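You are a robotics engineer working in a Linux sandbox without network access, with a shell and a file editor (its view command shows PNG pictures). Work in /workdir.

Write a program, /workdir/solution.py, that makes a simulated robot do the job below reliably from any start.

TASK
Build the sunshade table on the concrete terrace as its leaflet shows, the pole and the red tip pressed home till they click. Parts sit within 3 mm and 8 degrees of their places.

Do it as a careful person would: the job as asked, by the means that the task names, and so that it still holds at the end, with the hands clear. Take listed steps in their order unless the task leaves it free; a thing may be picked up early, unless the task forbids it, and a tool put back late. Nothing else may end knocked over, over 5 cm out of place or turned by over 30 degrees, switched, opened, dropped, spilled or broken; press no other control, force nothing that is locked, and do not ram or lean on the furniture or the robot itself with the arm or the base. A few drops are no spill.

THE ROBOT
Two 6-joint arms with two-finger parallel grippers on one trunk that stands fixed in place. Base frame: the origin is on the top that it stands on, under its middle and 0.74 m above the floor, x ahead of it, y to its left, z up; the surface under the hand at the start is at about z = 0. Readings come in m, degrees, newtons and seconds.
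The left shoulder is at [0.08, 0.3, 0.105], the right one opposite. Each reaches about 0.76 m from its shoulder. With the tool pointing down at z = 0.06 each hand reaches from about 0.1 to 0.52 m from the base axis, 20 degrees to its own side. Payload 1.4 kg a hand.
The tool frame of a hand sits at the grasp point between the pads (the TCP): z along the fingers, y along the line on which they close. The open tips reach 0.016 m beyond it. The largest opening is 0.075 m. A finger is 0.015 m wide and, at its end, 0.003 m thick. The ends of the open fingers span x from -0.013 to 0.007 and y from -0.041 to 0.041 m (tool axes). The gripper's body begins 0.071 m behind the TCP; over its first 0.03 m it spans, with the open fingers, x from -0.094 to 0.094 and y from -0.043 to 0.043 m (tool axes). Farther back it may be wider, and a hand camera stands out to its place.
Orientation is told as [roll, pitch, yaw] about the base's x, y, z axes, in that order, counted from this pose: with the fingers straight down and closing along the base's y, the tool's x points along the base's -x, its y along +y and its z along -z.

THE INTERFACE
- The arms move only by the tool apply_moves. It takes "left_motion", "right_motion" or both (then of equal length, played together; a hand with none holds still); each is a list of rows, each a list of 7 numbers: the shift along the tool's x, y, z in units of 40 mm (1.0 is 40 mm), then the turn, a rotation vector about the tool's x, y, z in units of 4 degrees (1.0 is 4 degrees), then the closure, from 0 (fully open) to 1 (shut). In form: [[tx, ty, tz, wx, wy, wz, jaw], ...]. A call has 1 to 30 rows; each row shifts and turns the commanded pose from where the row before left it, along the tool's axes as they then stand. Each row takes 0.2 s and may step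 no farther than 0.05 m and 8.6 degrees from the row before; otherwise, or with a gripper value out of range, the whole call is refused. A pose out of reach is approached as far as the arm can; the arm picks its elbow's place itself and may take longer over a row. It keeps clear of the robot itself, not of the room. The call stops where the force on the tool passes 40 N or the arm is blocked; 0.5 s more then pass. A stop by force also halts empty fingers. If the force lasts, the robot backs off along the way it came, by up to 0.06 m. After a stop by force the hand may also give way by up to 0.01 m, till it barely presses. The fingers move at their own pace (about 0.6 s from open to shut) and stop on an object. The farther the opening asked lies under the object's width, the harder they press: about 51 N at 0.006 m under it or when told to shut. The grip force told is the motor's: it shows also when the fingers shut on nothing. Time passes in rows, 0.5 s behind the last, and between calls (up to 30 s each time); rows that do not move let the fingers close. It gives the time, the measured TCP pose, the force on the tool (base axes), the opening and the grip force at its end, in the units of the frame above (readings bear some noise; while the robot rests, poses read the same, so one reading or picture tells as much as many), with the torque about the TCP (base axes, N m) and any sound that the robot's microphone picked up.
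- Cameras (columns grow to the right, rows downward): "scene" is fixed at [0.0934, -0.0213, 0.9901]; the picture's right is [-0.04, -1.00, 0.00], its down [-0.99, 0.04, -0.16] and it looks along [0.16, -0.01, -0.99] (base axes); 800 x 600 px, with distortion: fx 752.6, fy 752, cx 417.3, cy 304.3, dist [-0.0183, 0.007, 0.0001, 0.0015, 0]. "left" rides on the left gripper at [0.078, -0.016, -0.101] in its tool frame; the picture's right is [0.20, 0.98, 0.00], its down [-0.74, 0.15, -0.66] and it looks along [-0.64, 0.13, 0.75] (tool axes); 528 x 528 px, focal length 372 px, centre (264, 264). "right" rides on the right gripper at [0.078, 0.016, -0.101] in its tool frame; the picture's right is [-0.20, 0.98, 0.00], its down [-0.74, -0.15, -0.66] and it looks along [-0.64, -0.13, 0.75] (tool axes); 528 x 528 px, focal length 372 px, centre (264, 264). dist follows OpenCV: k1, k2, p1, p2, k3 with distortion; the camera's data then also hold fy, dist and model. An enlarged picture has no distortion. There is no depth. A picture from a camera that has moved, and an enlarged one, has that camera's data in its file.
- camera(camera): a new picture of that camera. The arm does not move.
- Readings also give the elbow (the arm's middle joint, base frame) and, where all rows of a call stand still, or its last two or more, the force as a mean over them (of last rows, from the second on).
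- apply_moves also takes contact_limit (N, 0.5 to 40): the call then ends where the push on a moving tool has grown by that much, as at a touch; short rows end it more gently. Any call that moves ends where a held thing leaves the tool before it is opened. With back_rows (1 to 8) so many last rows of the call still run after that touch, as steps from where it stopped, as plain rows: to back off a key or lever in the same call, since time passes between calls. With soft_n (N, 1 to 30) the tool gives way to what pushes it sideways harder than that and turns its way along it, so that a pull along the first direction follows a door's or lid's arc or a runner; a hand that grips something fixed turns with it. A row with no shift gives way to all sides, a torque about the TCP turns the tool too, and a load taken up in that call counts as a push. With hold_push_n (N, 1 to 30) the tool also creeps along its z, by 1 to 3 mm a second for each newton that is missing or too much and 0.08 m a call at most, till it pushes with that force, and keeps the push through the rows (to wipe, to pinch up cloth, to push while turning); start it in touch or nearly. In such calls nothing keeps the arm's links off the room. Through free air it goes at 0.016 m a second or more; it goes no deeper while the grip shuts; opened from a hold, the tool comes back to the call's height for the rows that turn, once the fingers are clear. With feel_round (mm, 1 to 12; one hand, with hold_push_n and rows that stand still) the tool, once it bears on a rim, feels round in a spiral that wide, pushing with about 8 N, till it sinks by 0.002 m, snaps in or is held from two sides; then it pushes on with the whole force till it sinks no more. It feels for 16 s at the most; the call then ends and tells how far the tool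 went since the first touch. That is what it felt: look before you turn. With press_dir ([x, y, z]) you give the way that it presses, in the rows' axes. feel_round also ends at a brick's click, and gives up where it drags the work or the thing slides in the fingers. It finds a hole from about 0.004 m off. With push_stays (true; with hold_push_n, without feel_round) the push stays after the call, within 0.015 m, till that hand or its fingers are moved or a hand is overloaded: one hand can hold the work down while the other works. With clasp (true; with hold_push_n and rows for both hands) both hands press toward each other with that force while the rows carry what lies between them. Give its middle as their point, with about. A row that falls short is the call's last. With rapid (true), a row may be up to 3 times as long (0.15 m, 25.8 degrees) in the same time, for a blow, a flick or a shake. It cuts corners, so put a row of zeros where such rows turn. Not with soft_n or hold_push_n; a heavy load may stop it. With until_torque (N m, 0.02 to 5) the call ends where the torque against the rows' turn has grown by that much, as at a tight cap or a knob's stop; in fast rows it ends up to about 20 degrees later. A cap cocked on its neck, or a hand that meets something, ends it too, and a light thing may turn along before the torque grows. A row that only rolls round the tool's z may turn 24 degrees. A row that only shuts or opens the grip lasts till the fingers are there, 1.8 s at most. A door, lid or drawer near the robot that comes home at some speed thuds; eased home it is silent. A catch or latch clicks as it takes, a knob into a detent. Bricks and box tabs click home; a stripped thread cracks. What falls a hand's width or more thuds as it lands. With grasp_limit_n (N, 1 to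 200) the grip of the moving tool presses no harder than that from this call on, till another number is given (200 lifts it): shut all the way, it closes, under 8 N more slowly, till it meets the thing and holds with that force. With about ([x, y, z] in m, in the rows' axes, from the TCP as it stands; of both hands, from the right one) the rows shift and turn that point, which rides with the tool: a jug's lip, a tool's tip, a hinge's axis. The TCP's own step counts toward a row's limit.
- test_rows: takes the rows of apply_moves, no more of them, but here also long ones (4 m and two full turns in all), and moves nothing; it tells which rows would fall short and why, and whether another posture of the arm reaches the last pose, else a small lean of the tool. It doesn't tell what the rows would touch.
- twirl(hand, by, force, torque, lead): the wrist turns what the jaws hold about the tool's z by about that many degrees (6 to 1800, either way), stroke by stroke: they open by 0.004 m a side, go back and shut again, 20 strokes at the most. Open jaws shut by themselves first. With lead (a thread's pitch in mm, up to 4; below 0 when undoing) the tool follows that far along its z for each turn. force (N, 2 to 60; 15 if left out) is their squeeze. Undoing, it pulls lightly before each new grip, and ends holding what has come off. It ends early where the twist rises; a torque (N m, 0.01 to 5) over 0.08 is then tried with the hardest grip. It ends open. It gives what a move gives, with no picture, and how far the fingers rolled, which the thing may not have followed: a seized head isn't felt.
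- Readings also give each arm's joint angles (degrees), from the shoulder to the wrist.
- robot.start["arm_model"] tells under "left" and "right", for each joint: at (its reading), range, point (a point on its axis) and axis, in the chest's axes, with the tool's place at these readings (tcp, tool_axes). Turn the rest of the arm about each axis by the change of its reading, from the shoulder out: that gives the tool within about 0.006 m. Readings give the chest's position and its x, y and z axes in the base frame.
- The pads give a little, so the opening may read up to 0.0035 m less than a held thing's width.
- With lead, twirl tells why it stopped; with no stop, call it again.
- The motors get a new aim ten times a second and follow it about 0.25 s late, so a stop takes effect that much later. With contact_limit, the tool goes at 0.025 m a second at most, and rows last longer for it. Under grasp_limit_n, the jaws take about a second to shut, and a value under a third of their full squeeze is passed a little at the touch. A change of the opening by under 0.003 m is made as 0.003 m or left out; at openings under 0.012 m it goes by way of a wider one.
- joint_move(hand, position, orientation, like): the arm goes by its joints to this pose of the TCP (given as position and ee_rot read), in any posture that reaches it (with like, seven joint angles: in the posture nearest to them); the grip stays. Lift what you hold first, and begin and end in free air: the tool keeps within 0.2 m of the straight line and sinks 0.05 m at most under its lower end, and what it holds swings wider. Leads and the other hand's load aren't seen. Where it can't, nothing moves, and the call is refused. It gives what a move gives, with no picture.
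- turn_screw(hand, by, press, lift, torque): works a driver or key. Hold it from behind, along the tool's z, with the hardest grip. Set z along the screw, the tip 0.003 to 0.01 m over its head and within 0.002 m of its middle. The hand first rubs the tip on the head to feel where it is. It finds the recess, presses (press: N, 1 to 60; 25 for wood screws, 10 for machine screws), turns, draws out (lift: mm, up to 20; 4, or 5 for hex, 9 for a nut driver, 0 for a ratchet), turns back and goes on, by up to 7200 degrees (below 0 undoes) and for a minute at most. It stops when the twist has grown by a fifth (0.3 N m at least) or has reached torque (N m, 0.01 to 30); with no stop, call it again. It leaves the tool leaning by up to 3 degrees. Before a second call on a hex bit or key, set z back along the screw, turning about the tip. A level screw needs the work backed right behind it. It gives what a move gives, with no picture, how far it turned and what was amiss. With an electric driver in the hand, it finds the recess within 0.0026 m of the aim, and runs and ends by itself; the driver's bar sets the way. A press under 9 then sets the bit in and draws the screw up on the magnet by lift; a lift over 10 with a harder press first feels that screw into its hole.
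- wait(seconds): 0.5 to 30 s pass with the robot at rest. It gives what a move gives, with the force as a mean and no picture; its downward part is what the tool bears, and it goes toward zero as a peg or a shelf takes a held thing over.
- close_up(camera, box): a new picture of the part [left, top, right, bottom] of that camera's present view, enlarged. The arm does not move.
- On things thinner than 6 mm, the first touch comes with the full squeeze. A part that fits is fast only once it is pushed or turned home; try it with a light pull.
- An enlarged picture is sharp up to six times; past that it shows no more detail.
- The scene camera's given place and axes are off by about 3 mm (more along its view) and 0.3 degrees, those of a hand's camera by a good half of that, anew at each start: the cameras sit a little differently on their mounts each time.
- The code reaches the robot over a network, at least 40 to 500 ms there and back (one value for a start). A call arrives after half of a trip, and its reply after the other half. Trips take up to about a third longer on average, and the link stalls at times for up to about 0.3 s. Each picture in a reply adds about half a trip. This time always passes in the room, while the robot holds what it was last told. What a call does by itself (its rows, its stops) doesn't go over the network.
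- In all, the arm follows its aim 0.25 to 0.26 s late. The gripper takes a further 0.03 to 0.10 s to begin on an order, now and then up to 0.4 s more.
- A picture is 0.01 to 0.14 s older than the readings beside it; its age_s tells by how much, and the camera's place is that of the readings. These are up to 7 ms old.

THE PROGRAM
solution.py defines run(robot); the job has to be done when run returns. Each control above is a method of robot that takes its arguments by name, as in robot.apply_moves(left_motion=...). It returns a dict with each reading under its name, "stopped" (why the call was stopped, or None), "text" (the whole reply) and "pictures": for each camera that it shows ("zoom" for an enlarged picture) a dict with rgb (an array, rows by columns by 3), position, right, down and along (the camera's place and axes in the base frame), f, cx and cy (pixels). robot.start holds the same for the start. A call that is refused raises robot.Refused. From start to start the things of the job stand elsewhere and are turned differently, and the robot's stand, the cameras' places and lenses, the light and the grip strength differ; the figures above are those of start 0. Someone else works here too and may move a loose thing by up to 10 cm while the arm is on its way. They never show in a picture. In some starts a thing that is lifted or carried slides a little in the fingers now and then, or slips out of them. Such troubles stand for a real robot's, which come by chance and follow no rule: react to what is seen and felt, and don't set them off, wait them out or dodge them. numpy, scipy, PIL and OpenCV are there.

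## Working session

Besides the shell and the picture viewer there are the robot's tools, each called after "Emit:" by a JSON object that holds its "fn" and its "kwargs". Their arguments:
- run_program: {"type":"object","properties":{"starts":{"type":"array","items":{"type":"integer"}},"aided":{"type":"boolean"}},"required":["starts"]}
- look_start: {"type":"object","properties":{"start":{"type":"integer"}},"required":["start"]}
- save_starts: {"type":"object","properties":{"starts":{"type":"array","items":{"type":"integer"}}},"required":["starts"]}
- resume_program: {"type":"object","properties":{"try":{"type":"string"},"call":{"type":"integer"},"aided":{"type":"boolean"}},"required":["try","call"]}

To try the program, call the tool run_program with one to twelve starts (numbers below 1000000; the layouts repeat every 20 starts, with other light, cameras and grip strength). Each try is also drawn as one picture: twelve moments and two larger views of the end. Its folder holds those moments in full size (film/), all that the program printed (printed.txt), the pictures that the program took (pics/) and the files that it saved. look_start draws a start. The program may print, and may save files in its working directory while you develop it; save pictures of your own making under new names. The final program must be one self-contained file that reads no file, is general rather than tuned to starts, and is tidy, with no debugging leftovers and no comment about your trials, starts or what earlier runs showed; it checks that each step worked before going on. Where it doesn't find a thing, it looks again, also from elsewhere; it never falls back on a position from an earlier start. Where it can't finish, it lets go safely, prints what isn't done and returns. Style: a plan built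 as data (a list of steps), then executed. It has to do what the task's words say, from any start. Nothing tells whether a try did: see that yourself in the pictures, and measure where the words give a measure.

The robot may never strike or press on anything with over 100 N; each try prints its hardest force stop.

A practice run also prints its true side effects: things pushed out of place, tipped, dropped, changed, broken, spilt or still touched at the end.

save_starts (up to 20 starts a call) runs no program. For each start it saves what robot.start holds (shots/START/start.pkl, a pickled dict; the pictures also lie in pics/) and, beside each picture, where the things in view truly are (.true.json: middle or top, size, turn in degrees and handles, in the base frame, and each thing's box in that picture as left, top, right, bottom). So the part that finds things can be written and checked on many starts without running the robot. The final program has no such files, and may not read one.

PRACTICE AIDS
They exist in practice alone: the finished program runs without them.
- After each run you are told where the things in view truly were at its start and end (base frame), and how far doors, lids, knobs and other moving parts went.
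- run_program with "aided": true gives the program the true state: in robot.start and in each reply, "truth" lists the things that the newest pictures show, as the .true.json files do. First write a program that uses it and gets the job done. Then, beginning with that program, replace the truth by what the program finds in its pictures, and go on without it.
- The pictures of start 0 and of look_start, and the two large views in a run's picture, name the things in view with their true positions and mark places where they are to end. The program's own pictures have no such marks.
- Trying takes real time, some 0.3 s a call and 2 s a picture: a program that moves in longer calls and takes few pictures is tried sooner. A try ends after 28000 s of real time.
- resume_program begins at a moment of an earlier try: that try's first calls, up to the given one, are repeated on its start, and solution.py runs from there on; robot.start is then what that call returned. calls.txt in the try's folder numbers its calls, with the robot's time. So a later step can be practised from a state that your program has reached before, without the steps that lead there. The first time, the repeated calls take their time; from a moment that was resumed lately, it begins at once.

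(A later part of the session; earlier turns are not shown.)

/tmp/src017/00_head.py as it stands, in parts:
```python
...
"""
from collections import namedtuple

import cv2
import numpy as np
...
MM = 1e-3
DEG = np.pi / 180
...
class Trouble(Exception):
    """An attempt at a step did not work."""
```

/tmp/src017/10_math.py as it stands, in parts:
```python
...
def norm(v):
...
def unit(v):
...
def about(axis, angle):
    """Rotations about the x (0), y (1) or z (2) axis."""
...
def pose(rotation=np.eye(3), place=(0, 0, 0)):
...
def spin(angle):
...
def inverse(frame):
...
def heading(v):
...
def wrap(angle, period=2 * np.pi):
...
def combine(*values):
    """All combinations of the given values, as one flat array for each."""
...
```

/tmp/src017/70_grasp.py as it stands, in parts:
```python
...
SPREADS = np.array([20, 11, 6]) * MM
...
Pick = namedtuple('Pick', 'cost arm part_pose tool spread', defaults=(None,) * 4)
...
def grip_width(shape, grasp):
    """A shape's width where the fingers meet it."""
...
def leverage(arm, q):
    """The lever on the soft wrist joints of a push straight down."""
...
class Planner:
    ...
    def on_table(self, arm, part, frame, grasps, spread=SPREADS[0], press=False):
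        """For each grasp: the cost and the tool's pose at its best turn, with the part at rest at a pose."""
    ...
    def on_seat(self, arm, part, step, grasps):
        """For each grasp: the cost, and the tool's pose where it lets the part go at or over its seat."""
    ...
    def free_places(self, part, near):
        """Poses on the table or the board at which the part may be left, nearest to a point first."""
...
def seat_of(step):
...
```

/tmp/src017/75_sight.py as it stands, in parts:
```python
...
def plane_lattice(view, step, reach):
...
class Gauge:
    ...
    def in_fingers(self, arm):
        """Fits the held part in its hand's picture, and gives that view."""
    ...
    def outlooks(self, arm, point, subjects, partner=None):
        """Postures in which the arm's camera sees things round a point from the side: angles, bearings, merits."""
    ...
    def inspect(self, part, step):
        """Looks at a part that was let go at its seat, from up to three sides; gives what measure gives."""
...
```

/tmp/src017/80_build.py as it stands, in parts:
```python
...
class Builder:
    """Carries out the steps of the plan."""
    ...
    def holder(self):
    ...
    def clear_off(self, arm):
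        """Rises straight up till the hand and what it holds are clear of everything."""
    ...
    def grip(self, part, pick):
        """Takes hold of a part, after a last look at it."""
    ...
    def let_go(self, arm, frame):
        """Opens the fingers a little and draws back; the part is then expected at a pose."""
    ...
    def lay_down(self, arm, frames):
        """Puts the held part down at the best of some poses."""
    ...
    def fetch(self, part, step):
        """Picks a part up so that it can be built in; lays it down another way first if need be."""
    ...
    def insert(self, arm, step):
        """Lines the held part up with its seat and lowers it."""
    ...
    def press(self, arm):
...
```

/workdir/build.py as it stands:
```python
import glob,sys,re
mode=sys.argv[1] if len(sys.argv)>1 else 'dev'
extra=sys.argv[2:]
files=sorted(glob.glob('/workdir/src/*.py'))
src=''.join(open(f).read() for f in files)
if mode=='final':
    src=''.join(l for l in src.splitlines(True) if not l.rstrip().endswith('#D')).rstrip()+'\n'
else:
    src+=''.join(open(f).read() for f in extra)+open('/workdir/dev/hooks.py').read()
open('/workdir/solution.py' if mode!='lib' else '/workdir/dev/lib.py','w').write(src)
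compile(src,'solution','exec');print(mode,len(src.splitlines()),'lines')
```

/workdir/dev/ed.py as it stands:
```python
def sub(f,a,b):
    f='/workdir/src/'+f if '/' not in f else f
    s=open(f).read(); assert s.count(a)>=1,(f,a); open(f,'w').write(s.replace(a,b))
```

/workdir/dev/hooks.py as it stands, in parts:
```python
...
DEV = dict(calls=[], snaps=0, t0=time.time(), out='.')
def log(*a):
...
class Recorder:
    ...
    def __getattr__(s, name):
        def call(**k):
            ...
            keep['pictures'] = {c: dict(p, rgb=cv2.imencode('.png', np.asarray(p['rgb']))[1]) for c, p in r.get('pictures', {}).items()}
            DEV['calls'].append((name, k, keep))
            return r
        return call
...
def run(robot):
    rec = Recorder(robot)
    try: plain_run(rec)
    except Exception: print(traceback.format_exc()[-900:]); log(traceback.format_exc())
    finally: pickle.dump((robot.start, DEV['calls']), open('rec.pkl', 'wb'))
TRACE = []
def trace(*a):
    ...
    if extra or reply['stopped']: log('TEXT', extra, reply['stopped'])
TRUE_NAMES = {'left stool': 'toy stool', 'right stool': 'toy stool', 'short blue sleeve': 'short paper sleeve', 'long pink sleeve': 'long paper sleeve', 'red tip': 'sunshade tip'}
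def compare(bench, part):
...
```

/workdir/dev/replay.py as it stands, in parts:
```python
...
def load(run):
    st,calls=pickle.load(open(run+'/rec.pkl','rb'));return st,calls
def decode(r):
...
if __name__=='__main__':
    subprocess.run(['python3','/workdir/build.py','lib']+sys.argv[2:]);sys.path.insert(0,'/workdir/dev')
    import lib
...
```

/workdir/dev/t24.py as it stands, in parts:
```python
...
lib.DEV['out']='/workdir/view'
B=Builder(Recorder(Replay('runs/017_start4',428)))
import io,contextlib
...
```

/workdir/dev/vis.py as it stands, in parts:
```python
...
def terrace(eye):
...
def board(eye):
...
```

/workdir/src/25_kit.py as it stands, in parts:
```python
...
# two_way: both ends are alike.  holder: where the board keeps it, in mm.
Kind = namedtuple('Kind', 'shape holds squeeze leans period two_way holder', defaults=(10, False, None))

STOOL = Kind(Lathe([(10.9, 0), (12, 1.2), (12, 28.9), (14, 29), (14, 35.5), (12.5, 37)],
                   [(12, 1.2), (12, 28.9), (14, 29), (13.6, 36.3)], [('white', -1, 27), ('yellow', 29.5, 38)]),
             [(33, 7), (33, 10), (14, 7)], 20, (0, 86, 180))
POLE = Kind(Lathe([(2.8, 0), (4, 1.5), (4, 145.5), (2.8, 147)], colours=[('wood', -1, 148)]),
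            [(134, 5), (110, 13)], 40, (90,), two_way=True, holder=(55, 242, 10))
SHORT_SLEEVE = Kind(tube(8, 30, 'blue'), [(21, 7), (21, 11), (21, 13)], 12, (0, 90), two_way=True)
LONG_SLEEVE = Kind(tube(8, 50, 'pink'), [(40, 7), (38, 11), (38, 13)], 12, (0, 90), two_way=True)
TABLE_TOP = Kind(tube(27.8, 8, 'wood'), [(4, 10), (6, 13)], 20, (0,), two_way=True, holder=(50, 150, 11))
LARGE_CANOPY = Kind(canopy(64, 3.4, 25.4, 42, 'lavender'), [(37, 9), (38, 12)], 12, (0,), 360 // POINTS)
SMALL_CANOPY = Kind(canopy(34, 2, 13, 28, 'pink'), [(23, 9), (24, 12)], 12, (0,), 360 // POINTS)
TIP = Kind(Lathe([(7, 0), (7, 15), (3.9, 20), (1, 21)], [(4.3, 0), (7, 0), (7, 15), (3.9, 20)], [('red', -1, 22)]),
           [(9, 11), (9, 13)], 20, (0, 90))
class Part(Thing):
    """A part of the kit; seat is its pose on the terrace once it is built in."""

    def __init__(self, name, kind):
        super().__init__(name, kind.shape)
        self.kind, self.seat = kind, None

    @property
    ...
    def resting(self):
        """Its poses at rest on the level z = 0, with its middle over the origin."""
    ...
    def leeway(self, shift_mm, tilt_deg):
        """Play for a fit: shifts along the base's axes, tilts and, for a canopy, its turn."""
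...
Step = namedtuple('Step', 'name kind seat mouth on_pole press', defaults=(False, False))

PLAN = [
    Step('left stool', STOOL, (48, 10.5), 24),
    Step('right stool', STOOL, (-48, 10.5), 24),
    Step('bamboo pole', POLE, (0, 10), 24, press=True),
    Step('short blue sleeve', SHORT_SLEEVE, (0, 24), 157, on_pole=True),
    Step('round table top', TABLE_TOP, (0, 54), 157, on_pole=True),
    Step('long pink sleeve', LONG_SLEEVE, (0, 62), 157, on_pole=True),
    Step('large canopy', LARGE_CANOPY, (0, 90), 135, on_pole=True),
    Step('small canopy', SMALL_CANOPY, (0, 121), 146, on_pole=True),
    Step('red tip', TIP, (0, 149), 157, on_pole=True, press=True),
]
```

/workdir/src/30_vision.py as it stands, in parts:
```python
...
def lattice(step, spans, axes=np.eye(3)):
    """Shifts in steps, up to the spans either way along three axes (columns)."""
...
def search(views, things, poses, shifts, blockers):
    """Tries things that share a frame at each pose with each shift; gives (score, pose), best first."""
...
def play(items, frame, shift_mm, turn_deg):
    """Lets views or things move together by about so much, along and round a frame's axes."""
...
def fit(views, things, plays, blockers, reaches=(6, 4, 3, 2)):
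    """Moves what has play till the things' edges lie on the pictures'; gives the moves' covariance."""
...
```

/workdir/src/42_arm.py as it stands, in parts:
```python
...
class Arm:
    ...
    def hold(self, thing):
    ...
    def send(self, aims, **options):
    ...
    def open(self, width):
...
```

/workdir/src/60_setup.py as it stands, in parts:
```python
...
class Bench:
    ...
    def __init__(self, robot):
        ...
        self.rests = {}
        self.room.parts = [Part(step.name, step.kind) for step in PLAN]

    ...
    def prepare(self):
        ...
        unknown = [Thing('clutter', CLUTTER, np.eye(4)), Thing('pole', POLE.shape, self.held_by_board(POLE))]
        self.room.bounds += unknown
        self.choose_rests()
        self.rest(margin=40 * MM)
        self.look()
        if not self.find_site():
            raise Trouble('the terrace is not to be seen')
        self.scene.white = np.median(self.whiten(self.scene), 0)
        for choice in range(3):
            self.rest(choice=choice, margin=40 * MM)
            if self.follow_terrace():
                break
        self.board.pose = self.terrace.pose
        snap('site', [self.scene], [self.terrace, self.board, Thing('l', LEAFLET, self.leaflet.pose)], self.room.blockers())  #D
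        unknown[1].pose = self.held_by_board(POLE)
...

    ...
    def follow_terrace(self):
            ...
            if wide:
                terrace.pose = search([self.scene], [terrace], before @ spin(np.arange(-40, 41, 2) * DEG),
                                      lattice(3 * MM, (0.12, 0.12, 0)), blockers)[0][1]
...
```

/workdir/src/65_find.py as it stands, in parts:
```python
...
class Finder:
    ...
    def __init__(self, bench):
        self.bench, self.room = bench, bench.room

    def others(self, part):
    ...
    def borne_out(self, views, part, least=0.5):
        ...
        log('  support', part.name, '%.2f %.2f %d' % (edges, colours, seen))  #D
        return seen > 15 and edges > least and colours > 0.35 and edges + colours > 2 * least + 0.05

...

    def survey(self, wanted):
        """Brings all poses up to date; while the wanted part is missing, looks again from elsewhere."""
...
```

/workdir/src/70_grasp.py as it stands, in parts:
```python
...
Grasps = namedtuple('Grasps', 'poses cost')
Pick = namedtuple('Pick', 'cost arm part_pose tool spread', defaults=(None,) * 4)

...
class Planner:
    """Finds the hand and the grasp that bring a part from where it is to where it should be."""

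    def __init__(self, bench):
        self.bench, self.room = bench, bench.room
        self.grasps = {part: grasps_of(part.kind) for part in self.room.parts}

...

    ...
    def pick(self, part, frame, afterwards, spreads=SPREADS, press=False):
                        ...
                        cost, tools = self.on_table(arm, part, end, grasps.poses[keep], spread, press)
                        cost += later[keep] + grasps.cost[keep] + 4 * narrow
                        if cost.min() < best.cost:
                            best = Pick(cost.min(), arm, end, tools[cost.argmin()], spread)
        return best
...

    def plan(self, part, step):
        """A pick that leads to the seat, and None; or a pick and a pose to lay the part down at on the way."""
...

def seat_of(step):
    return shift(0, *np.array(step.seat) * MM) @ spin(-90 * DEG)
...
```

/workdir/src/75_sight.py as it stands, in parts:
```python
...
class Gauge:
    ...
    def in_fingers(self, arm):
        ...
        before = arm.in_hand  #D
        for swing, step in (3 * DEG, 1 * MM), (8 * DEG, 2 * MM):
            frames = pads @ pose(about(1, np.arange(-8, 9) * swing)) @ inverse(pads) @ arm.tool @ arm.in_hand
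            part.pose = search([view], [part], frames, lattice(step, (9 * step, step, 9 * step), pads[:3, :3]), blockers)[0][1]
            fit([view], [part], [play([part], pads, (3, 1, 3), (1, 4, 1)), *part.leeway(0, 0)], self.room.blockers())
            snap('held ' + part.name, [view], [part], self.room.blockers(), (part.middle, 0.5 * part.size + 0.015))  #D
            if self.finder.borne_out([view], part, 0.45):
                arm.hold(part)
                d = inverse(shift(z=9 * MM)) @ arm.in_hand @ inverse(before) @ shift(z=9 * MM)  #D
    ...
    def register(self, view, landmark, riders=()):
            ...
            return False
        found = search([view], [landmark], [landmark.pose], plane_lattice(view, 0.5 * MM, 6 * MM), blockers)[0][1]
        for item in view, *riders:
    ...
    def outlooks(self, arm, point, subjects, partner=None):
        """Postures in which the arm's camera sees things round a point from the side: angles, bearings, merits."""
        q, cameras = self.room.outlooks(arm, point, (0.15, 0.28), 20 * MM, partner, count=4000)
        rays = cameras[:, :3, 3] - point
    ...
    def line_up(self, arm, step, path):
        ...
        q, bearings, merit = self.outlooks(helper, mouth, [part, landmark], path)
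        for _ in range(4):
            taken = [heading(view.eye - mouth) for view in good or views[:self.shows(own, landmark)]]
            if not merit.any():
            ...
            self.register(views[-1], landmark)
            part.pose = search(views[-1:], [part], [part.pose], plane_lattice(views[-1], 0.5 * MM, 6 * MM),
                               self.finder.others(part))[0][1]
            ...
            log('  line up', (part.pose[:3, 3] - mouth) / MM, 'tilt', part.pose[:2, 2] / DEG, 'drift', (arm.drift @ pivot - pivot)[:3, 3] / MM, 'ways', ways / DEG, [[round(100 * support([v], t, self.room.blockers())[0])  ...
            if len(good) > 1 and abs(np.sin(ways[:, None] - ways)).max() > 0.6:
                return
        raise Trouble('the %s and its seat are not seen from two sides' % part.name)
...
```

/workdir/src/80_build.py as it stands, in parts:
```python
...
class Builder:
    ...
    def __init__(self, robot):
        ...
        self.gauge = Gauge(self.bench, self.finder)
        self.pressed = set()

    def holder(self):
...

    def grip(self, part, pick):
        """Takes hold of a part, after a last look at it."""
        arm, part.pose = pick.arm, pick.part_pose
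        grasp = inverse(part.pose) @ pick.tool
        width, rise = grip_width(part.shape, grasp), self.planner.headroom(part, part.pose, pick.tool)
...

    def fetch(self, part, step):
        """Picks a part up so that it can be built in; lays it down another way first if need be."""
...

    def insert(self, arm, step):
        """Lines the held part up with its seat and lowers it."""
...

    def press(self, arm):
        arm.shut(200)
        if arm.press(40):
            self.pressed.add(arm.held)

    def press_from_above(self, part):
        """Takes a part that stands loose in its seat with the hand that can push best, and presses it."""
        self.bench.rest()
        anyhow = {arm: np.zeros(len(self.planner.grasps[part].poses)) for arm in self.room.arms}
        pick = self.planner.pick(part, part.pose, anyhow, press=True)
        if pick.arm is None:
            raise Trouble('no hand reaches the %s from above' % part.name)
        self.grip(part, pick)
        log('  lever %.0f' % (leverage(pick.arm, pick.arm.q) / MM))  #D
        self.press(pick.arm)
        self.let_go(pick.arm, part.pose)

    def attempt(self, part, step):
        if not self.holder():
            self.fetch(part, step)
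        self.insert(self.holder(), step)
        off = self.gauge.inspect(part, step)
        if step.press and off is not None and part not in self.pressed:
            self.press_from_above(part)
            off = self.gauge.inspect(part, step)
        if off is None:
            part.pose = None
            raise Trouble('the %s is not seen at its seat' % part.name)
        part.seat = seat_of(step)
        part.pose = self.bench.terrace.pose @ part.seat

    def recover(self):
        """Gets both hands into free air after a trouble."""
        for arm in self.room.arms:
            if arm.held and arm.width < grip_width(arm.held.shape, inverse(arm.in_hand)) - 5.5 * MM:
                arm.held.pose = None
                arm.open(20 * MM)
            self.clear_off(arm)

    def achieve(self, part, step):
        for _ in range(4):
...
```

```bash
cd /workdir; cat > /tmp/e2.py <<'E'
import sys;sys.path.insert(0,'/workdir/dev')
from ed import sub
sub('60_setup.py','''        for choice in range(3):
            self.rest(choice=choice, margin=40 * MM)
            if self.follow_terrace():
                break
        self.board.pose = self.terrace.pose
''','')
sub('60_setup.py','''        self.room.bounds += unknown
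        for arm in self.arms:
''','''        self.room.bounds += unknown
        for choice in range(3):
            self.rest(choice=choice, margin=40 * MM)
            if self.follow_terrace():
                break
        self.board.pose = self.terrace.pose
        self.rest(margin=40 * MM)
        for arm in self.arms:
''')
sub('60_setup.py','search([self.scene], [terrace], before @ spin(np.arange(-40','search([self.look()], [terrace], before @ spin(np.arange(-40')
sub('60_setup.py','[Part(step.name, step.kind) for step in PLAN]','[Part(step.kind) for step in PLAN]')
# kit: names on kinds
sub('25_kit.py',"'shape holds squeeze","'name shape holds squeeze")
for a,b in ('STOOL','stool'),('POLE','bamboo pole'),('SHORT_SLEEVE','short blue sleeve'),('LONG_SLEEVE','long pink sleeve'),('TABLE_TOP','round table top'),('LARGE_CANOPY','large canopy'),('SMALL_CANOPY','small canopy'),('TIP','red tip'):
    sub('25_kit.py','\n%s = Kind('%a,"\n%s = Kind('%s', "%(a,b))
sub('25_kit.py','''    def __init__(self, name, kind):
        super().__init__(name, kind.shape)
        self.kind, self.seat = kind, None
''','''    def __init__(self, kind):
        super().__init__(kind.name, kind.shape)
        self.kind, self.seat, self.clicked = kind, None, False
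''')
s=open('/workdir/src/25_kit.py').read()
i=s.index('PLAN = [')
s=s[:i]+'''PLAN = [
    Step('stool into the left well', STOOL, (48, 10.5), 24),
    Step('stool into the right well', STOOL, (-48, 10.5), 24),
    Step('pole into the terrace', POLE, (0, 10), 24, press=True),
    Step('short sleeve onto the pole', SHORT_SLEEVE, (0, 24), 157, on_pole=True),
    Step('table top onto the pole', TABLE_TOP, (0, 54), 157, on_pole=True),
    Step('long sleeve onto the pole', LONG_SLEEVE, (0, 62), 157, on_pole=True),
    Step('large canopy onto the pole', LARGE_CANOPY, (0, 90), 135, on_pole=True),
    Step('small canopy onto the pole', SMALL_CANOPY, (0, 121), 146, on_pole=True),
    Step('red tip onto the pole', TIP, (0, 149), 157, on_pole=True, press=True),
]
'''
open('/workdir/src/25_kit.py','w').write(s)

s=open('/workdir/src/65_find.py').read()
i=s.index('    def survey')
s=s[:i]+'''    def survey(self, kind):
        """Brings all poses up to date, looking again from elsewhere for what is missing; gives the parts of a kind."""
        bench = self.bench

        def found():
            return [part for part in self.loose() if part.kind is kind and part.pose is not None]

        def content():
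            return all(part.pose is not None for part in self.loose()) or self.ransacked and found()

        for choice in range(3):
            bench.rest(choice=choice)
            self.sweep(bench)
            if content():
                return found()
        for y, x in zip(*combine((0.3, -0.3, 0.1, -0.1, 0.48, -0.48), (0.22, 0.45))):
            arm, spot = bench.arms[int(y < 0)], np.array([x, y, 0])
            bench.rest(self.room.other(arm))
            q, cameras = self.room.outlooks(arm, spot, (0.28, 0.4), 30 * MM)
            if len(q):
                self.room.travel(arm, q[unit(cameras[:, :3, 3] - spot)[:, 2].argmax()])
                self.sweep(arm)
            if content():
                break
        self.ransacked = True
        bench.rest()
        if not found():
            raise Trouble('the %s is nowhere to be seen' % kind.name)
        return found()
'''
open('/workdir/src/65_find.py','w').write(s)
sub('65_find.py','self.bench, self.room = bench, bench.room\n','self.bench, self.room, self.ransacked = bench, bench.room, False\n')

# planner
sub('70_grasp.py',"'cost arm part_pose tool spread', defaults=(None,) * 4)","'cost part arm part_pose tool spread stop', defaults=(None,) * 6)")
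sub('70_grasp.py','best = Pick(cost.min(), arm, end,','best = Pick(cost.min(), part, arm, end,')
sub('70_grasp.py','''                        cost += later[keep] + grasps.cost[keep] + 4 * narrow
''','''                        cost += later[keep] + grasps.cost[keep] + 4 * narrow
                        cost += self.whim * (self.room.random.random(len(cost)) + self.room.random.random())
''')
sub('70_grasp.py','''        self.bench, self.room = bench, bench.room
''','''        self.bench, self.room, self.whim = bench, bench.room, 0
''')
sub('70_grasp.py','''    """Finds the hand and the grasp that bring a part from where it is to where it should be."""''','''    """Finds the hand and the grasp that bring a part from where it is to where it should be.

    whim is how much chance has a say, so that another attempt goes another way.
    """''')
s=open('/workdir/src/70_grasp.py').read()
i=s.index('    def plan(');j=s.index('def seat_of')
s=s[:i]+'''    def stopovers(self, part):
        """Poses at which a part may be laid down for a while."""
        frames = part.resting()
        frames = frames[frames[:, 2, 2] > -0.5][::1 if len(part.kind.leans) == 1 else 3]
        return [frame for place in self.free_places(part, part.middle)[:4] for frame in place @ frames]

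    def plan(self, part, step):
        """The best pick for a step; its stop, if it has one, is a pose to lay the part down at on the way."""
        grasps = self.grasps[part].poses
        seated = {arm: self.on_seat(arm, part, step, grasps)[0] for arm in self.room.arms}
        best = self.pick(part, part.pose, seated)
        log('plan', part.name, best.arm and best.arm.hand, '%.1f' % best.cost)  #D
        for frame in self.stopovers(part) if best.cost > 12 else ():
            onward = 4 + self.pick(part, frame, seated, SPREADS[:1]).cost
            if onward < best.cost - 1:
                first = self.pick(part, part.pose, {arm: onward + self.on_table(arm, part, frame, grasps)[0]
                                                    for arm in self.room.arms})
                if first.cost < best.cost:
                    best = first._replace(stop=frame)
                    log('  via', frame[:3, 3] / MM, frame[:3, 2], first.arm.hand, '%.1f, onward %.1f' % (first.cost, onward))  #D
            if best.cost < 12:
                break
        return best


'''+s[j:]
open('/workdir/src/70_grasp.py','w').write(s)

# gauge
sub('75_sight.py','''        for swing, step in (3 * DEG, 1 * MM), (8 * DEG, 2 * MM):
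            frames = pads @ pose(about(1, np.arange(-8, 9) * swing)) @ inverse(pads) @ arm.tool @ arm.in_hand
            part.pose = search([view], [part], frames, lattice(step, (9 * step, step, 9 * step), pads[:3, :3]), blockers)[0][1]
            fit([view], [part], [play([part], pads, (3, 1, 3), (1, 4, 1)), *part.leeway(0, 0)], self.room.blockers())
''','''        aside = unit(np.cross(pads[:3, 1], pads[:3, 3] - view.eye))
        axes = np.c_[aside, pads[:3, 1], np.cross(aside, pads[:3, 1])]
        for swing, spans, least in (1.5, (6, 1, 0), 0.7), (4, (12, 1, 9), 0.55), (9, (18, 1, 18), 0.45):
            frames = pads @ pose(about(1, np.arange(-8, 9) * swing * DEG)) @ inverse(pads) @ arm.tool @ arm.in_hand
            part.pose = search([view], [part], frames, lattice(1 * MM, np.array(spans) * MM, axes), blockers)[0][1]
            fit([view], [part], [play([part], pads, (2, 1, 2), (1, 4, 1)), *part.leeway(0, 0)], self.room.blockers())
''')
sub('75_sight.py','''            if self.finder.borne_out([view], part, 0.45):
                arm.hold(part)''','''            if self.finder.borne_out([view], part, least):
                arm.hold(part)''')
sub('65_find.py','''edges > least and colours > 0.35 and edges + colours > 2 * least + 0.05''','''edges > least and colours > 0.3 and edges + colours > least + 0.5''')
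sub('75_sight.py','point, (0.15, 0.28), 20 * MM, partner, count=4000)','point, (0.18, 0.45), 20 * MM, partner)')
sub('75_sight.py','''            if len(good) > 1 and abs(np.sin(ways[:, None] - ways)).max() > 0.6:
''','''            if len(good) > 1 and abs(np.sin(ways[:, None] - ways)).max() > 0.62 - 0.08 * count:
''')
sub('75_sight.py','''        for _ in range(4):
            taken''','''        for count in range(4):
            taken''')
sub('75_sight.py','plane_lattice(views[-1], 0.5 * MM, 6 * MM)','plane_lattice(views[-1], 0.6 * MM, 10 * MM)')
sub('75_sight.py','plane_lattice(view, 0.5 * MM, 6 * MM)','plane_lattice(view, 0.6 * MM, 9 * MM)')

s=open('/workdir/src/80_build.py').read()
i=s.index('    def press(self, arm)')
s=s[:i]+'''    def press(self, arm):
        arm.shut(200)
        arm.held.clicked = arm.press(40)

    def press_from_above(self, part, step):
        """Takes a part that stands loose in its seat with the hand that can push best, and presses it."""
        self.bench.rest()
        anyhow = {arm: np.zeros(len(self.planner.grasps[part].poses)) for arm in self.room.arms}
        pick = self.planner.pick(part, part.pose, anyhow, press=True)
        if pick.arm is None:
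            raise Trouble('no hand reaches the %s from above' % part.name)
        self.grip(pick)
        log('  lever %.0f' % (leverage(pick.arm, pick.arm.q) / MM))  #D
        self.press(pick.arm)
        self.let_go(pick.arm, self.bench.terrace.pose @ seat_of(step))

    def check(self, part, step):
        """Looks at a part that was let go at its seat, presses it home if need be, and counts it as built."""
        off = self.gauge.inspect(part, step)
        for _ in range(2):
            if step.press and not part.clicked and off is not None and upright(off):
                self.press_from_above(part, step)
                off = self.gauge.inspect(part, step)
        if off is None:
            part.pose = None
            raise Trouble('the %s is not seen at its seat' % part.name)
        if step.press and not part.clicked:
            raise Trouble('the %s has not clicked' % part.name)
        if not step.press and not seated(off, part.kind):
            log('NOT SEATED')  #D
            #raise Trouble('the %s does not sit as it should' % part.name)
        part.seat = seat_of(step)
        part.pose = self.bench.terrace.pose @ part.seat

    def attempt(self, step):
        """Carries out a step once; after two misses with one grasp, the part is taken anew."""
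        arm = self.holder()
        if arm and self.misses > 1:
            self.lay_down(arm, self.planner.stopovers(arm.held))
        elif arm:
            self.bench.rest()
            self.bench.follow_terrace()
        if not self.holder():
            self.misses = 0
            self.fetch(step)
        arm = self.holder()
        part, self.misses = arm.held, self.misses + 1
        self.insert(arm, step)
        self.check(part, step)

    def recover(self):
        """Gets both hands into free air after a trouble."""
        for arm in self.room.arms:
            with suppress(Trouble):
                arm.send([arm.aim])
            with suppress(Trouble):
                if arm.held and arm.width < grip_width(arm.held.shape, inverse(arm.in_hand)) - 5.5 * MM:
                    arm.held.pose = None
                    arm.open(20 * MM)
                self.clear_off(arm)

    def achieve(self, step):
        """Carries out a step, with several attempts; tells whether it is done."""
        for count in range(6):
            self.planner.whim = count
            try:
                log('=====', step.name)  #D
                self.attempt(step)
                return True
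            except Trouble as trouble:
                print('%s: %s' % (step.name, trouble))
                log('TROUBLE', trouble)  #D
                self.recover()
        return False

    def finish(self):
        """Puts down what a hand still holds, and takes both hands away from the work."""
        arm = self.holder()
        with suppress(Trouble):
            if arm:
                self.lay_down(arm, self.planner.stopovers(arm.held))
        with suppress(Trouble):
            self.bench.rest()


def upright(off):
    """Whether a pose in a seat's frame stands on the seat's axis."""
    return norm(off[:2, 3]) < 2.5 * MM and norm(off[:2, 2]) < 6 * DEG


def seated(off, kind):
    turned = wrap(heading(off[:, 0]), kind.period * DEG) if kind.period > 10 else 0
    return upright(off) and abs(off[2, 3]) < 2.5 * MM and abs(turned) < 5.5 * DEG


def run(robot):
    builder, steps = Builder(robot), list(PLAN)
    try:
        builder.bench.prepare()
        while steps and builder.achieve(steps[0]):
            steps.pop(0)
        builder.finish()
    except Trouble as trouble:
        print(trouble)
    print('Not done: ' + '; '.join(step.name for step in steps) if steps else 'The sunshade table is built.')
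'''
i=s.index('    def fetch(');j=s.index('    def insert(')
s=s[:i]+'''    def fetch(self, step):
        """Picks up a part so that it can be built in; lays it down another way first if need be."""
        for _ in range(3):
            parts = self.finder.survey(step.kind)
            pick = min((self.planner.plan(part, step) for part in parts), key=lambda pick: pick.cost)
            if pick.arm is None:
                raise Trouble('no grasp reaches the %s' % step.kind.name)
            self.grip(pick)
            self.clear_off(pick.arm)
            self.gauge.in_fingers(pick.arm)
            if pick.stop is None:
                return
            self.lay_down(pick.arm, [pick.stop])
        raise Trouble('the %s does not come to lie as it should' % step.kind.name)

'''+s[j:]
open('/workdir/src/80_build.py','w').write(s)
sub('80_build.py','''    def grip(self, part, pick):
        """Takes hold of a part, after a last look at it."""
        arm, part.pose = pick.arm, pick.part_pose
''','''    def grip(self, pick):
        """Takes hold of a part, after a last look at it."""
        arm, part = pick.arm, pick.part
        part.pose = pick.part_pose
''')
sub('80_build.py','        self.pressed = set()\n','        self.misses = 0\n')
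sub('00_head.py','from collections import namedtuple\n','from collections import namedtuple\nfrom contextlib import suppress\n')

# hooks: stream the record
h='/workdir/dev/hooks.py'
sub(h,'''            DEV['calls'].append((name, k, keep))
''','''            if DEV['out'] == '.':
                with open('rec.pkl', 'ab') as f: pickle.dump((name, k, keep), f)
            DEV['calls'].append((name, k, dict(keep, pictures={})))
            for t in r.get('truth') or []:
                if t['name'] in ('concrete terrace',): DEV['ter'] = t
''')
sub(h,'''    rec = Recorder(robot)
''','''    rec = Recorder(robot); pickle.dump(robot.start, open('rec.pkl', 'wb')); cv2.setNumThreads(1)
''')
sub(h,'''    finally: pickle.dump((robot.start, DEV['calls']), open('rec.pkl', 'wb'))
''','')
sub(h,"'left stool': 'toy stool', 'right stool': 'toy stool'","'stool': 'toy stool'")
sub('/workdir/dev/replay.py','''    st,calls=pickle.load(open(run+'/rec.pkl','rb'));return st,calls''','''    f=open(run+'/rec.pkl','rb');st=pickle.load(f);calls=[]
    if isinstance(st,tuple): return st
    try:
        while 1: calls.append(pickle.load(f))
    except EOFError: return st,calls''')
E
python3 /tmp/e2.py && python3 build.py lib && cat dev/t20.py
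```

```text
lib 1923 lines
import sys;sys.path.insert(0,'dev')
from t19 import *
import lib
lib.log=lambda *a:None
P=pickle.load(open('dev/poses.pkl','rb'))
for s in map(int,sys.argv[1:]):
    b=bench(s);b.choose_rests()
    for a in b.arms: a.q=b.rests[a][0]
    b.room.parts=parts=[Part(st.name,st.kind) for st in PLAN]
    have=list(P[s])
    for p in parts:
        c=[h for h in have if h[0]==TRUE_NAMES.get(p.name,p.name)] or [h for h in P[(s+20)%40] if h[0]==TRUE_NAMES.get(p.name,p.name)]
        if c: p.pose=c[0][1]; have=[h for h in have if h is not c[0]]
        if p.kind.holder: p.pose=b.held_by_board(p.kind)
    pl=Planner(b);out=[];t0=time.time()
    for p,st in zip(parts,PLAN):
        if p.pose is None: out.append('-')
        else:
          try:
            pk,stop=pl.plan(p,st);G=inverse(p.pose)@pk.tool
            o='%s%s %.0f t%.0f'%('/' if abs(p.pose[2,2])<.5 else '',pk.arm.hand[0],pk.cost,np.arcsin(-pk.tool[2,0])/DEG)
            if stop is not None: o+=' VIA'+('^' if stop[2,2]>.5 else '')
            elif st.slides:
                c=min((pl.on_seat(pk.arm,p,st,(inverse(e)@pk.tool)[None])+(e,) for e in ends_of(p,p.pose)),key=lambda c:c[0][0]); o+=' d%.0f'%((c[1][0]@inverse(pk.tool)@c[2])[2,3]/MM-st.seat[1])
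            out.append(o)
          except Trouble as e: out.append('FAIL')
        p.seat=seat_of(st);p.pose=b.terrace.pose@p.seat
    print(s,' | '.join(out),'%.0fs'%(time.time()-t0),flush=True)
```

```bash
cd /workdir; python3 - <<'E'
import sys;sys.path.insert(0,'/workdir/dev')
from ed import sub
from replay import *
st,calls=load('runs/017_start4')
print([t for t in calls[146][2]['truth']][:3])
sub('80_build.py',"""        part.seat = seat_of(step)
""","""        true_seat(part)  #D
        part.seat = seat_of(step)
""")
open('dev/hooks.py','a').write('''def true_seat(part):
    c = [t for t in DEV['calls'][-1][2].get('truth') or [] if t['name'] == TRUE_NAMES.get(part.name, part.name)]
    if c and DEV.get('ter'):
        t = min(c, key=lambda t: norm(t['centre'] - part.middle))
        log('  TRUE', part.name, (np.array(t['centre']) - np.r_[DEV['ter']['centre'][:2], 0]) / MM, {k: t[k] for k in t if k in ('tilt', 'turn', 'yaw')}, 'terrace', np.array(DEV['ter']['centre']) / MM, {k: DEV['ter'][k] for k in DEV['ter'] if k in ('tilt', 'turn', 'yaw')})
''')
E
python3 build.py dev; rm -rf runs/00[0-9]*/pics runs/01[0-3]*/pics
```

```text
[{'name': 'toy stool', 'centre': [0.225, -0.227, 0.025], 'size': [0.028, 0.028, 0.037], 'yaw': -17.0, 'tilt': 0, 'foot_top_z': [0.006, 0.043]}, {'name': 'toy stool', 'centre': [0.33, 0.018, 0.029], 'size': [0.028, 0.028, 0.037], 'yaw': -28.0, 'tilt': 0, 'foot_top_z': [0.01, 0.047]}, {'name': 'short paper sleeve', 'centre': [0.231, -0.1, 0.021], 'size': [0.016, 0.016, 0.03], 'yaw': 56.0, 'tilt': 0, 'foot_top_z': [0.006, 0.036]}]
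dev 1929 lines
```

Emit:
{"fn": "run_program", "kwargs": {"starts": [0,1,2,5,7,8], "aided": true}}

```text
start 0: the program ran to its end; ended at 1591 s after 967 calls; force stops 1, the hardest at 41 N; side effects: terrace tipped; parasol tip is still touched; picture: runs/018_start0/film.png
truly, at the start (base frame, m): toy stool middle [0.247, -0.026, 0.025], turned -84.0 degrees; toy stool middle [0.327, -0.31, 0.013], turned -153.0 degrees; short paper sleeve middle [0.241, 0.05, 0.021], turned 106.0 degrees; round table top middle [0.38, 0.17, 0.015], turned -90.0 degrees; long paper sleeve middle [0.256, 0.115, 0.031], turned 121.0 degrees; large canopy middle [0.38, -0.147, 0.027], turned -90.0 degrees; small canopy middle [0.241, -0.289, 0.018], turned 42.0 degrees; bamboo pole middle [0.385, 0.262, 0.084], turned 90.0 degrees; sunshade tip middle [0.241, 0.262, 0.013], turned 106.0 degrees; tower staircase middle [0.275, -0.5, 0.035], turned -90.0 degrees; water chute middle [0.438, -0.567, 0.048], turned -90.0 degrees; wooden parts holder middle [0.41, -0.575, 0.044], turned -90.0 degrees; beaded lane line middle [0.375, -0.575, 0.023], turned -90.0 degrees; sunshade work board middle [0.34, 0.02, 0.012], turned -90.0 degrees; concrete terrace middle [0.33, 0.02, 0.015], turned -90.0 degrees; sunshade table leaflet middle [0.586, 0.017, 0.133], turned -92.0 degrees
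truly, at the end (base frame, m): toy stool middle [0.351, 0.005, 0.061], turned 28.0 degrees; toy stool middle [0.434, 0.053, 0.061], turned -142.0 degrees; short paper sleeve middle [0.388, 0.036, 0.062], turned -150.0 degrees; round table top middle [0.379, 0.053, 0.063], turned 29.0 degrees; long paper sleeve middle [0.365, 0.078, 0.065], turned -147.0 degrees; large canopy middle [0.354, 0.101, 0.069], turned 31.0 degrees; small canopy middle [0.338, 0.125, 0.069], turned 24.0 degrees; bamboo pole middle [0.366, 0.075, 0.065], turned -153.0 degrees; sunshade tip middle [0.308, 0.495, 0.178], turned -172.0 degrees; tower staircase middle [0.275, -0.5, 0.035], turned -90.0 degrees; slide tower middle [0.275, -0.58, 0.041], turned -90.0 degrees; beaded lane line middle [0.375, -0.575, 0.023], turned -90.0 degrees; water chute middle [0.438, -0.567, 0.048], turned -90.0 degrees; wooden parts holder middle [0.41, -0.575, 0.044], turned -90.0 degrees; striped lifebuoy middle [0.225, -0.645, 0.007], turned -90.0 degrees
long sleeve onto the pole: the long pink sleeve has not found its way in
red tip onto the pole: the red tip has not found its way in
red tip onto the pole: the red tip and its seat are not seen from two sides
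red tip onto the pole: the red tip is not seen in the fingers
red tip onto the pole: the red tip has not found its way in
red tip onto the pole: the left arm was stopped: stopped in row 1 (left hand): the force on the tool passed its limit at 41 N (the readings are from after the stop); the commanded pose is now the measured one
red tip onto the pole: there is no room to put the red tip down
Not done: red tip onto the pole

start 1: the program ran to its end; ended at 1523 s after 944 calls; force stops 0; side effects: parasol tip is still touched; picture: runs/018_start1/film.png
truly, at the start (base frame, m): toy stool middle [0.234, 0.091, 0.025], turned 58.0 degrees; toy stool middle [0.19, -0.069, 0.013], turned 83.0 degrees; short paper sleeve middle [0.249, 0.015, 0.021], turned 46.0 degrees; round table top middle [0.38, 0.12, 0.015], turned -90.0 degrees; long paper sleeve middle [0.255, 0.137, 0.031], turned -4.0 degrees; large canopy middle [0.38, -0.197, 0.027], turned -90.0 degrees; small canopy middle [0.378, -0.329, 0.02], turned -156.0 degrees; bamboo pole middle [0.385, 0.212, 0.084], turned 90.0 degrees; sunshade tip middle [0.241, 0.229, 0.013], turned -140.0 degrees; sunshade table leaflet middle [0.601, -0.122, 0.133], turned -93.0 degrees; concrete terrace middle [0.33, -0.03, 0.015], turned -90.0 degrees; tower staircase middle [0.275, -0.55, 0.035], turned -90.0 degrees; sunshade work board middle [0.34, -0.03, 0.012], turned -90.0 degrees; water chute middle [0.438, -0.617, 0.048], turned -90.0 degrees; wooden parts holder middle [0.41, -0.625, 0.044], turned -90.0 degrees; beaded lane line middle [0.375, -0.625, 0.023], turned -90.0 degrees
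truly, at the end (base frame, m): toy stool middle [0.33, 0.018, 0.029], turned 149.0 degrees; short paper sleeve middle [0.331, -0.03, 0.039], turned 45.0 degrees; round table top middle [0.331, -0.03, 0.058], turned -101.0 degrees; large canopy middle [0.331, -0.031, 0.109], turned -50.0 degrees; small canopy middle [0.329, -0.031, 0.132], turned -130.0 degrees; bamboo pole middle [0.33, -0.03, 0.084], turned 80.0 degrees; sunshade tip middle [0.293, -0.499, 0.192], turned 30.0 degrees; tower staircase middle [0.275, -0.55, 0.035], turned -90.0 degrees; slide tower middle [0.275, -0.63, 0.041], turned -90.0 degrees; beaded lane line middle [0.375, -0.625, 0.023], turned -90.0 degrees; water chute middle [0.438, -0.617, 0.048], turned -90.0 degrees; wooden parts holder middle [0.41, -0.625, 0.044], turned -90.0 degrees
stool into the right well: there is no room to put the stool down
stool into the right well: the stool sits badly in the fingers
stool into the right well: the stool sits badly in the fingers
stool into the right well: the stool is not seen in the fingers
short sleeve onto the pole: the short blue sleeve has not found its way in
red tip onto the pole: the red tip has not found its way in
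red tip onto the pole: the red tip is not seen at its seat
red tip onto the pole: the red tip and its seat are not seen from two sides
red tip onto the pole: the red tip and its seat are not seen from two sides
red tip onto the pole: there is no room to put the red tip down
red tip onto the pole: there is no room to put the red tip down
Not done: red tip onto the pole

start 2: the program ran to its end; ended at 1503 s after 857 calls; force stops 0; side effects: none; picture: runs/018_start2/film.png
truly, at the start (base frame, m): toy stool middle [0.173, 0.139, 0.025], turned 156.0 degrees; toy stool middle [0.191, -0.015, 0.025], turned -18.0 degrees; short paper sleeve middle [0.316, 0.285, 0.015], turned 176.0 degrees; round table top middle [0.33, 0.12, 0.015], turned -90.0 degrees; long paper sleeve middle [0.156, 0.214, 0.025], turned -46.0 degrees; large canopy middle [0.33, -0.197, 0.027], turned -90.0 degrees; small canopy middle [0.349, -0.323, 0.02], turned 0.0 degrees; bamboo pole middle [0.335, 0.212, 0.084], turned 90.0 degrees; sunshade tip middle [0.154, -0.078, 0.007], turned 142.0 degrees; sunshade table leaflet middle [0.544, 0.089, 0.133], turned -91.0 degrees; concrete terrace middle [0.28, -0.03, 0.015], turned -90.0 degrees; sunshade work board middle [0.29, -0.03, 0.012], turned -90.0 degrees; tower staircase middle [0.225, -0.55, 0.035], turned -90.0 degrees; water chute middle [0.388, -0.617, 0.048], turned -90.0 degrees; wooden parts holder middle [0.36, -0.625, 0.044], turned -90.0 degrees; beaded lane line middle [0.325, -0.625, 0.023], turned -90.0 degrees
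truly, at the end (base frame, m): toy stool middle [0.28, -0.078, 0.029], turned -174.0 degrees; toy stool middle [0.279, 0.018, 0.029], turned 13.0 degrees; large canopy middle [0.281, -0.031, 0.109], turned -49.0 degrees; small canopy middle [0.28, -0.029, 0.132], turned 71.0 degrees; sunshade tip middle [0.28, -0.03, 0.158], turned -18.0 degrees
long sleeve onto the pole: the long pink sleeve has not found its way in
red tip onto the pole: the right arm was stopped: out of reach
red tip onto the pole: the right arm was stopped: out of reach
red tip onto the pole: the right arm was stopped: out of reach
The sunshade table is built.

start 5: the program ran to its end; ended at 1570 s after 923 calls; force stops 0; side effects: none; picture: runs/018_start5/film.png
truly, at the start (base frame, m): toy stool middle [0.185, -0.221, 0.013], turned 77.0 degrees; toy stool middle [0.222, -0.31, 0.013], turned 0.0 degrees; short paper sleeve middle [0.231, 0.118, 0.021], turned -158.0 degrees; round table top middle [0.38, 0.17, 0.015], turned -90.0 degrees; long paper sleeve middle [0.212, 0.073, 0.025], turned 123.0 degrees; large canopy middle [0.38, -0.147, 0.027], turned -90.0 degrees; small canopy middle [0.295, -0.236, 0.02], turned -90.0 degrees; bamboo pole middle [0.385, 0.262, 0.084], turned 90.0 degrees; sunshade tip middle [0.237, -0.041, 0.013], turned -140.0 degrees; tower staircase middle [0.275, -0.5, 0.035], turned -90.0 degrees; water chute middle [0.438, -0.567, 0.048], turned -90.0 degrees; wooden parts holder middle [0.41, -0.575, 0.044], turned -90.0 degrees; sunshade work board middle [0.34, 0.02, 0.012], turned -90.0 degrees; beaded lane line middle [0.375, -0.575, 0.023], turned -90.0 degrees; concrete terrace middle [0.33, 0.02, 0.015], turned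 -90.0 degrees; sunshade table leaflet middle [0.591, 0.049, 0.133], turned -85.0 degrees
truly, at the end (base frame, m): toy stool middle [0.33, -0.028, 0.029], turned -132.0 degrees; short paper sleeve middle [0.33, 0.021, 0.039], turned 2.0 degrees; round table top middle [0.33, 0.021, 0.058], turned -88.0 degrees; long paper sleeve middle [0.33, 0.02, 0.087], turned 106.0 degrees; large canopy middle [0.332, 0.019, 0.109], turned -51.0 degrees; small canopy middle [0.331, 0.019, 0.132], turned -56.0 degrees; bamboo pole middle [0.331, 0.02, 0.084], turned 80.0 degrees; sunshade tip middle [0.473, -0.088, 0.007], turned -135.0 degrees; striped lifebuoy middle [0.225, -0.645, 0.007], turned -90.0 degrees; slide tower middle [0.275, -0.58, 0.041], turned -90.0 degrees
short sleeve onto the pole: the short blue sleeve has not found its way in
table top onto the pole: the fingers did not close on the round table top
red tip onto the pole: the red tip is not seen at its seat
red tip onto the pole: no grasp reaches the red tip
red tip onto the pole: no grasp reaches the red tip
red tip onto the pole: no grasp reaches the red tip
red tip onto the pole: no grasp reaches the red tip
red tip onto the pole: no grasp reaches the red tip
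Not done: red tip onto the pole

start 7: the program ran to its end; ended at 1860 s after 1099 calls; force stops 0; side effects: parasol tip is still touched; picture: runs/018_start7/film.png
truly, at the start (base frame, m): toy stool middle [0.18, -0.114, 0.025], turned -70.0 degrees; toy stool middle [0.134, -0.162, 0.025], turned 13.0 degrees; short paper sleeve middle [0.207, 0.316, 0.021], turned -126.0 degrees; round table top middle [0.28, 0.17, 0.015], turned -90.0 degrees; long paper sleeve middle [0.216, 0.198, 0.031], turned -36.0 degrees; large canopy middle [0.28, -0.147, 0.027], turned -90.0 degrees; small canopy middle [0.278, -0.274, 0.02], turned 20.0 degrees; bamboo pole middle [0.285, 0.262, 0.084], turned 90.0 degrees; sunshade tip middle [0.145, 0.087, 0.013], turned 17.0 degrees; sunshade table leaflet middle [0.484, -0.001, 0.133], turned -90.0 degrees; tower staircase middle [0.175, -0.5, 0.035], turned -90.0 degrees; sunshade work board middle [0.24, 0.02, 0.012], turned -90.0 degrees; concrete terrace middle [0.23, 0.02, 0.015], turned -90.0 degrees
truly, at the end (base frame, m): toy stool middle [0.228, 0.068, 0.029], turned -20.0 degrees; toy stool middle [0.228, -0.028, 0.029], turned 53.0 degrees; large canopy middle [0.23, 0.019, 0.109], turned -51.0 degrees; small canopy middle [0.228, 0.021, 0.132], turned 108.0 degrees; bamboo pole middle [0.229, 0.02, 0.084], turned 40.0 degrees; sunshade tip middle [0.274, -0.482, 0.413], turned 170.0 degrees; tower staircase middle [0.175, -0.5, 0.035], turned -90.0 degrees; wooden parts holder middle [0.31, -0.575, 0.044], turned -90.0 degrees
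small canopy onto the pole: the small canopy has not found its way in
small canopy onto the pole: the small canopy has not found its way in
red tip onto the pole: the red tip is not seen in the fingers
red tip onto the pole: the red tip has not found its way in
red tip onto the pole: the red tip has not found its way in
red tip onto the pole: the red tip has not found its way in
red tip onto the pole: the red tip has not found its way in
red tip onto the pole: the red tip has not found its way in
Not done: red tip onto the pole

start 8: the program ran to its end; ended at 1457 s after 861 calls; force stops 0; side effects: parasol tip is still touched; picture: runs/018_start8/film.png
truly, at the start (base frame, m): toy stool middle [0.228, 0.012, 0.025], turned 164.0 degrees; toy stool middle [0.265, -0.12, 0.025], turned -90.0 degrees; short paper sleeve middle [0.208, 0.353, 0.015], turned -154.0 degrees; round table top middle [0.38, 0.22, 0.015], turned -90.0 degrees; long paper sleeve middle [0.45, 0.36, 0.031], turned -60.0 degrees; large canopy middle [0.38, -0.097, 0.027], turned -90.0 degrees; small canopy middle [0.328, -0.212, 0.02], turned -169.0 degrees; bamboo pole middle [0.385, 0.312, 0.084], turned 90.0 degrees; sunshade tip middle [0.307, 0.266, 0.013], turned 47.0 degrees; tower staircase middle [0.275, -0.45, 0.035], turned -90.0 degrees; water chute middle [0.438, -0.517, 0.048], turned -90.0 degrees; wooden parts holder middle [0.41, -0.525, 0.044], turned -90.0 degrees; beaded lane line middle [0.375, -0.525, 0.023], turned -90.0 degrees; sunshade work board middle [0.34, 0.07, 0.012], turned -90.0 degrees; concrete terrace middle [0.33, 0.07, 0.015], turned -90.0 degrees; sunshade table leaflet middle [0.593, 0.098, 0.133], turned -92.0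 degrees
truly, at the end (base frame, m): toy stool middle [0.329, 0.119, 0.029], turned -165.0 degrees; toy stool middle [0.329, 0.022, 0.029], turned -69.0 degrees; short paper sleeve middle [0.33, 0.07, 0.039], turned -31.0 degrees; round table top middle [0.33, 0.07, 0.058], turned -99.0 degrees; large canopy middle [0.33, 0.069, 0.109], turned -90.0 degrees; small canopy middle [0.329, 0.07, 0.132], turned -128.0 degrees; bamboo pole middle [0.33, 0.071, 0.084], turned 50.0 degrees; sunshade tip middle [0.208, 0.416, 0.182], turned -164.0 degrees; concrete terrace middle [0.33, 0.071, 0.015], turned -90.0 degrees; sunshade work board middle [0.34, 0.07, 0.012], turned -90.0 degrees
large canopy onto the pole: the large canopy has not found its way in
small canopy onto the pole: the right arm was stopped: stopped in row 5 (right hand): the held thing left the tool; the commanded pose is now the measured one
red tip onto the pole: the red tip and its seat are not seen from two sides
red tip onto the pole: the red tip has not found its way in
red tip onto the pole: there is no room to put the red tip down
red tip onto the pole: there is no room to put the red tip down
red tip onto the pole: there is no room to put the red tip down
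red tip onto the pole: there is no room to put the red tip down
Not done: red tip onto the pole
```

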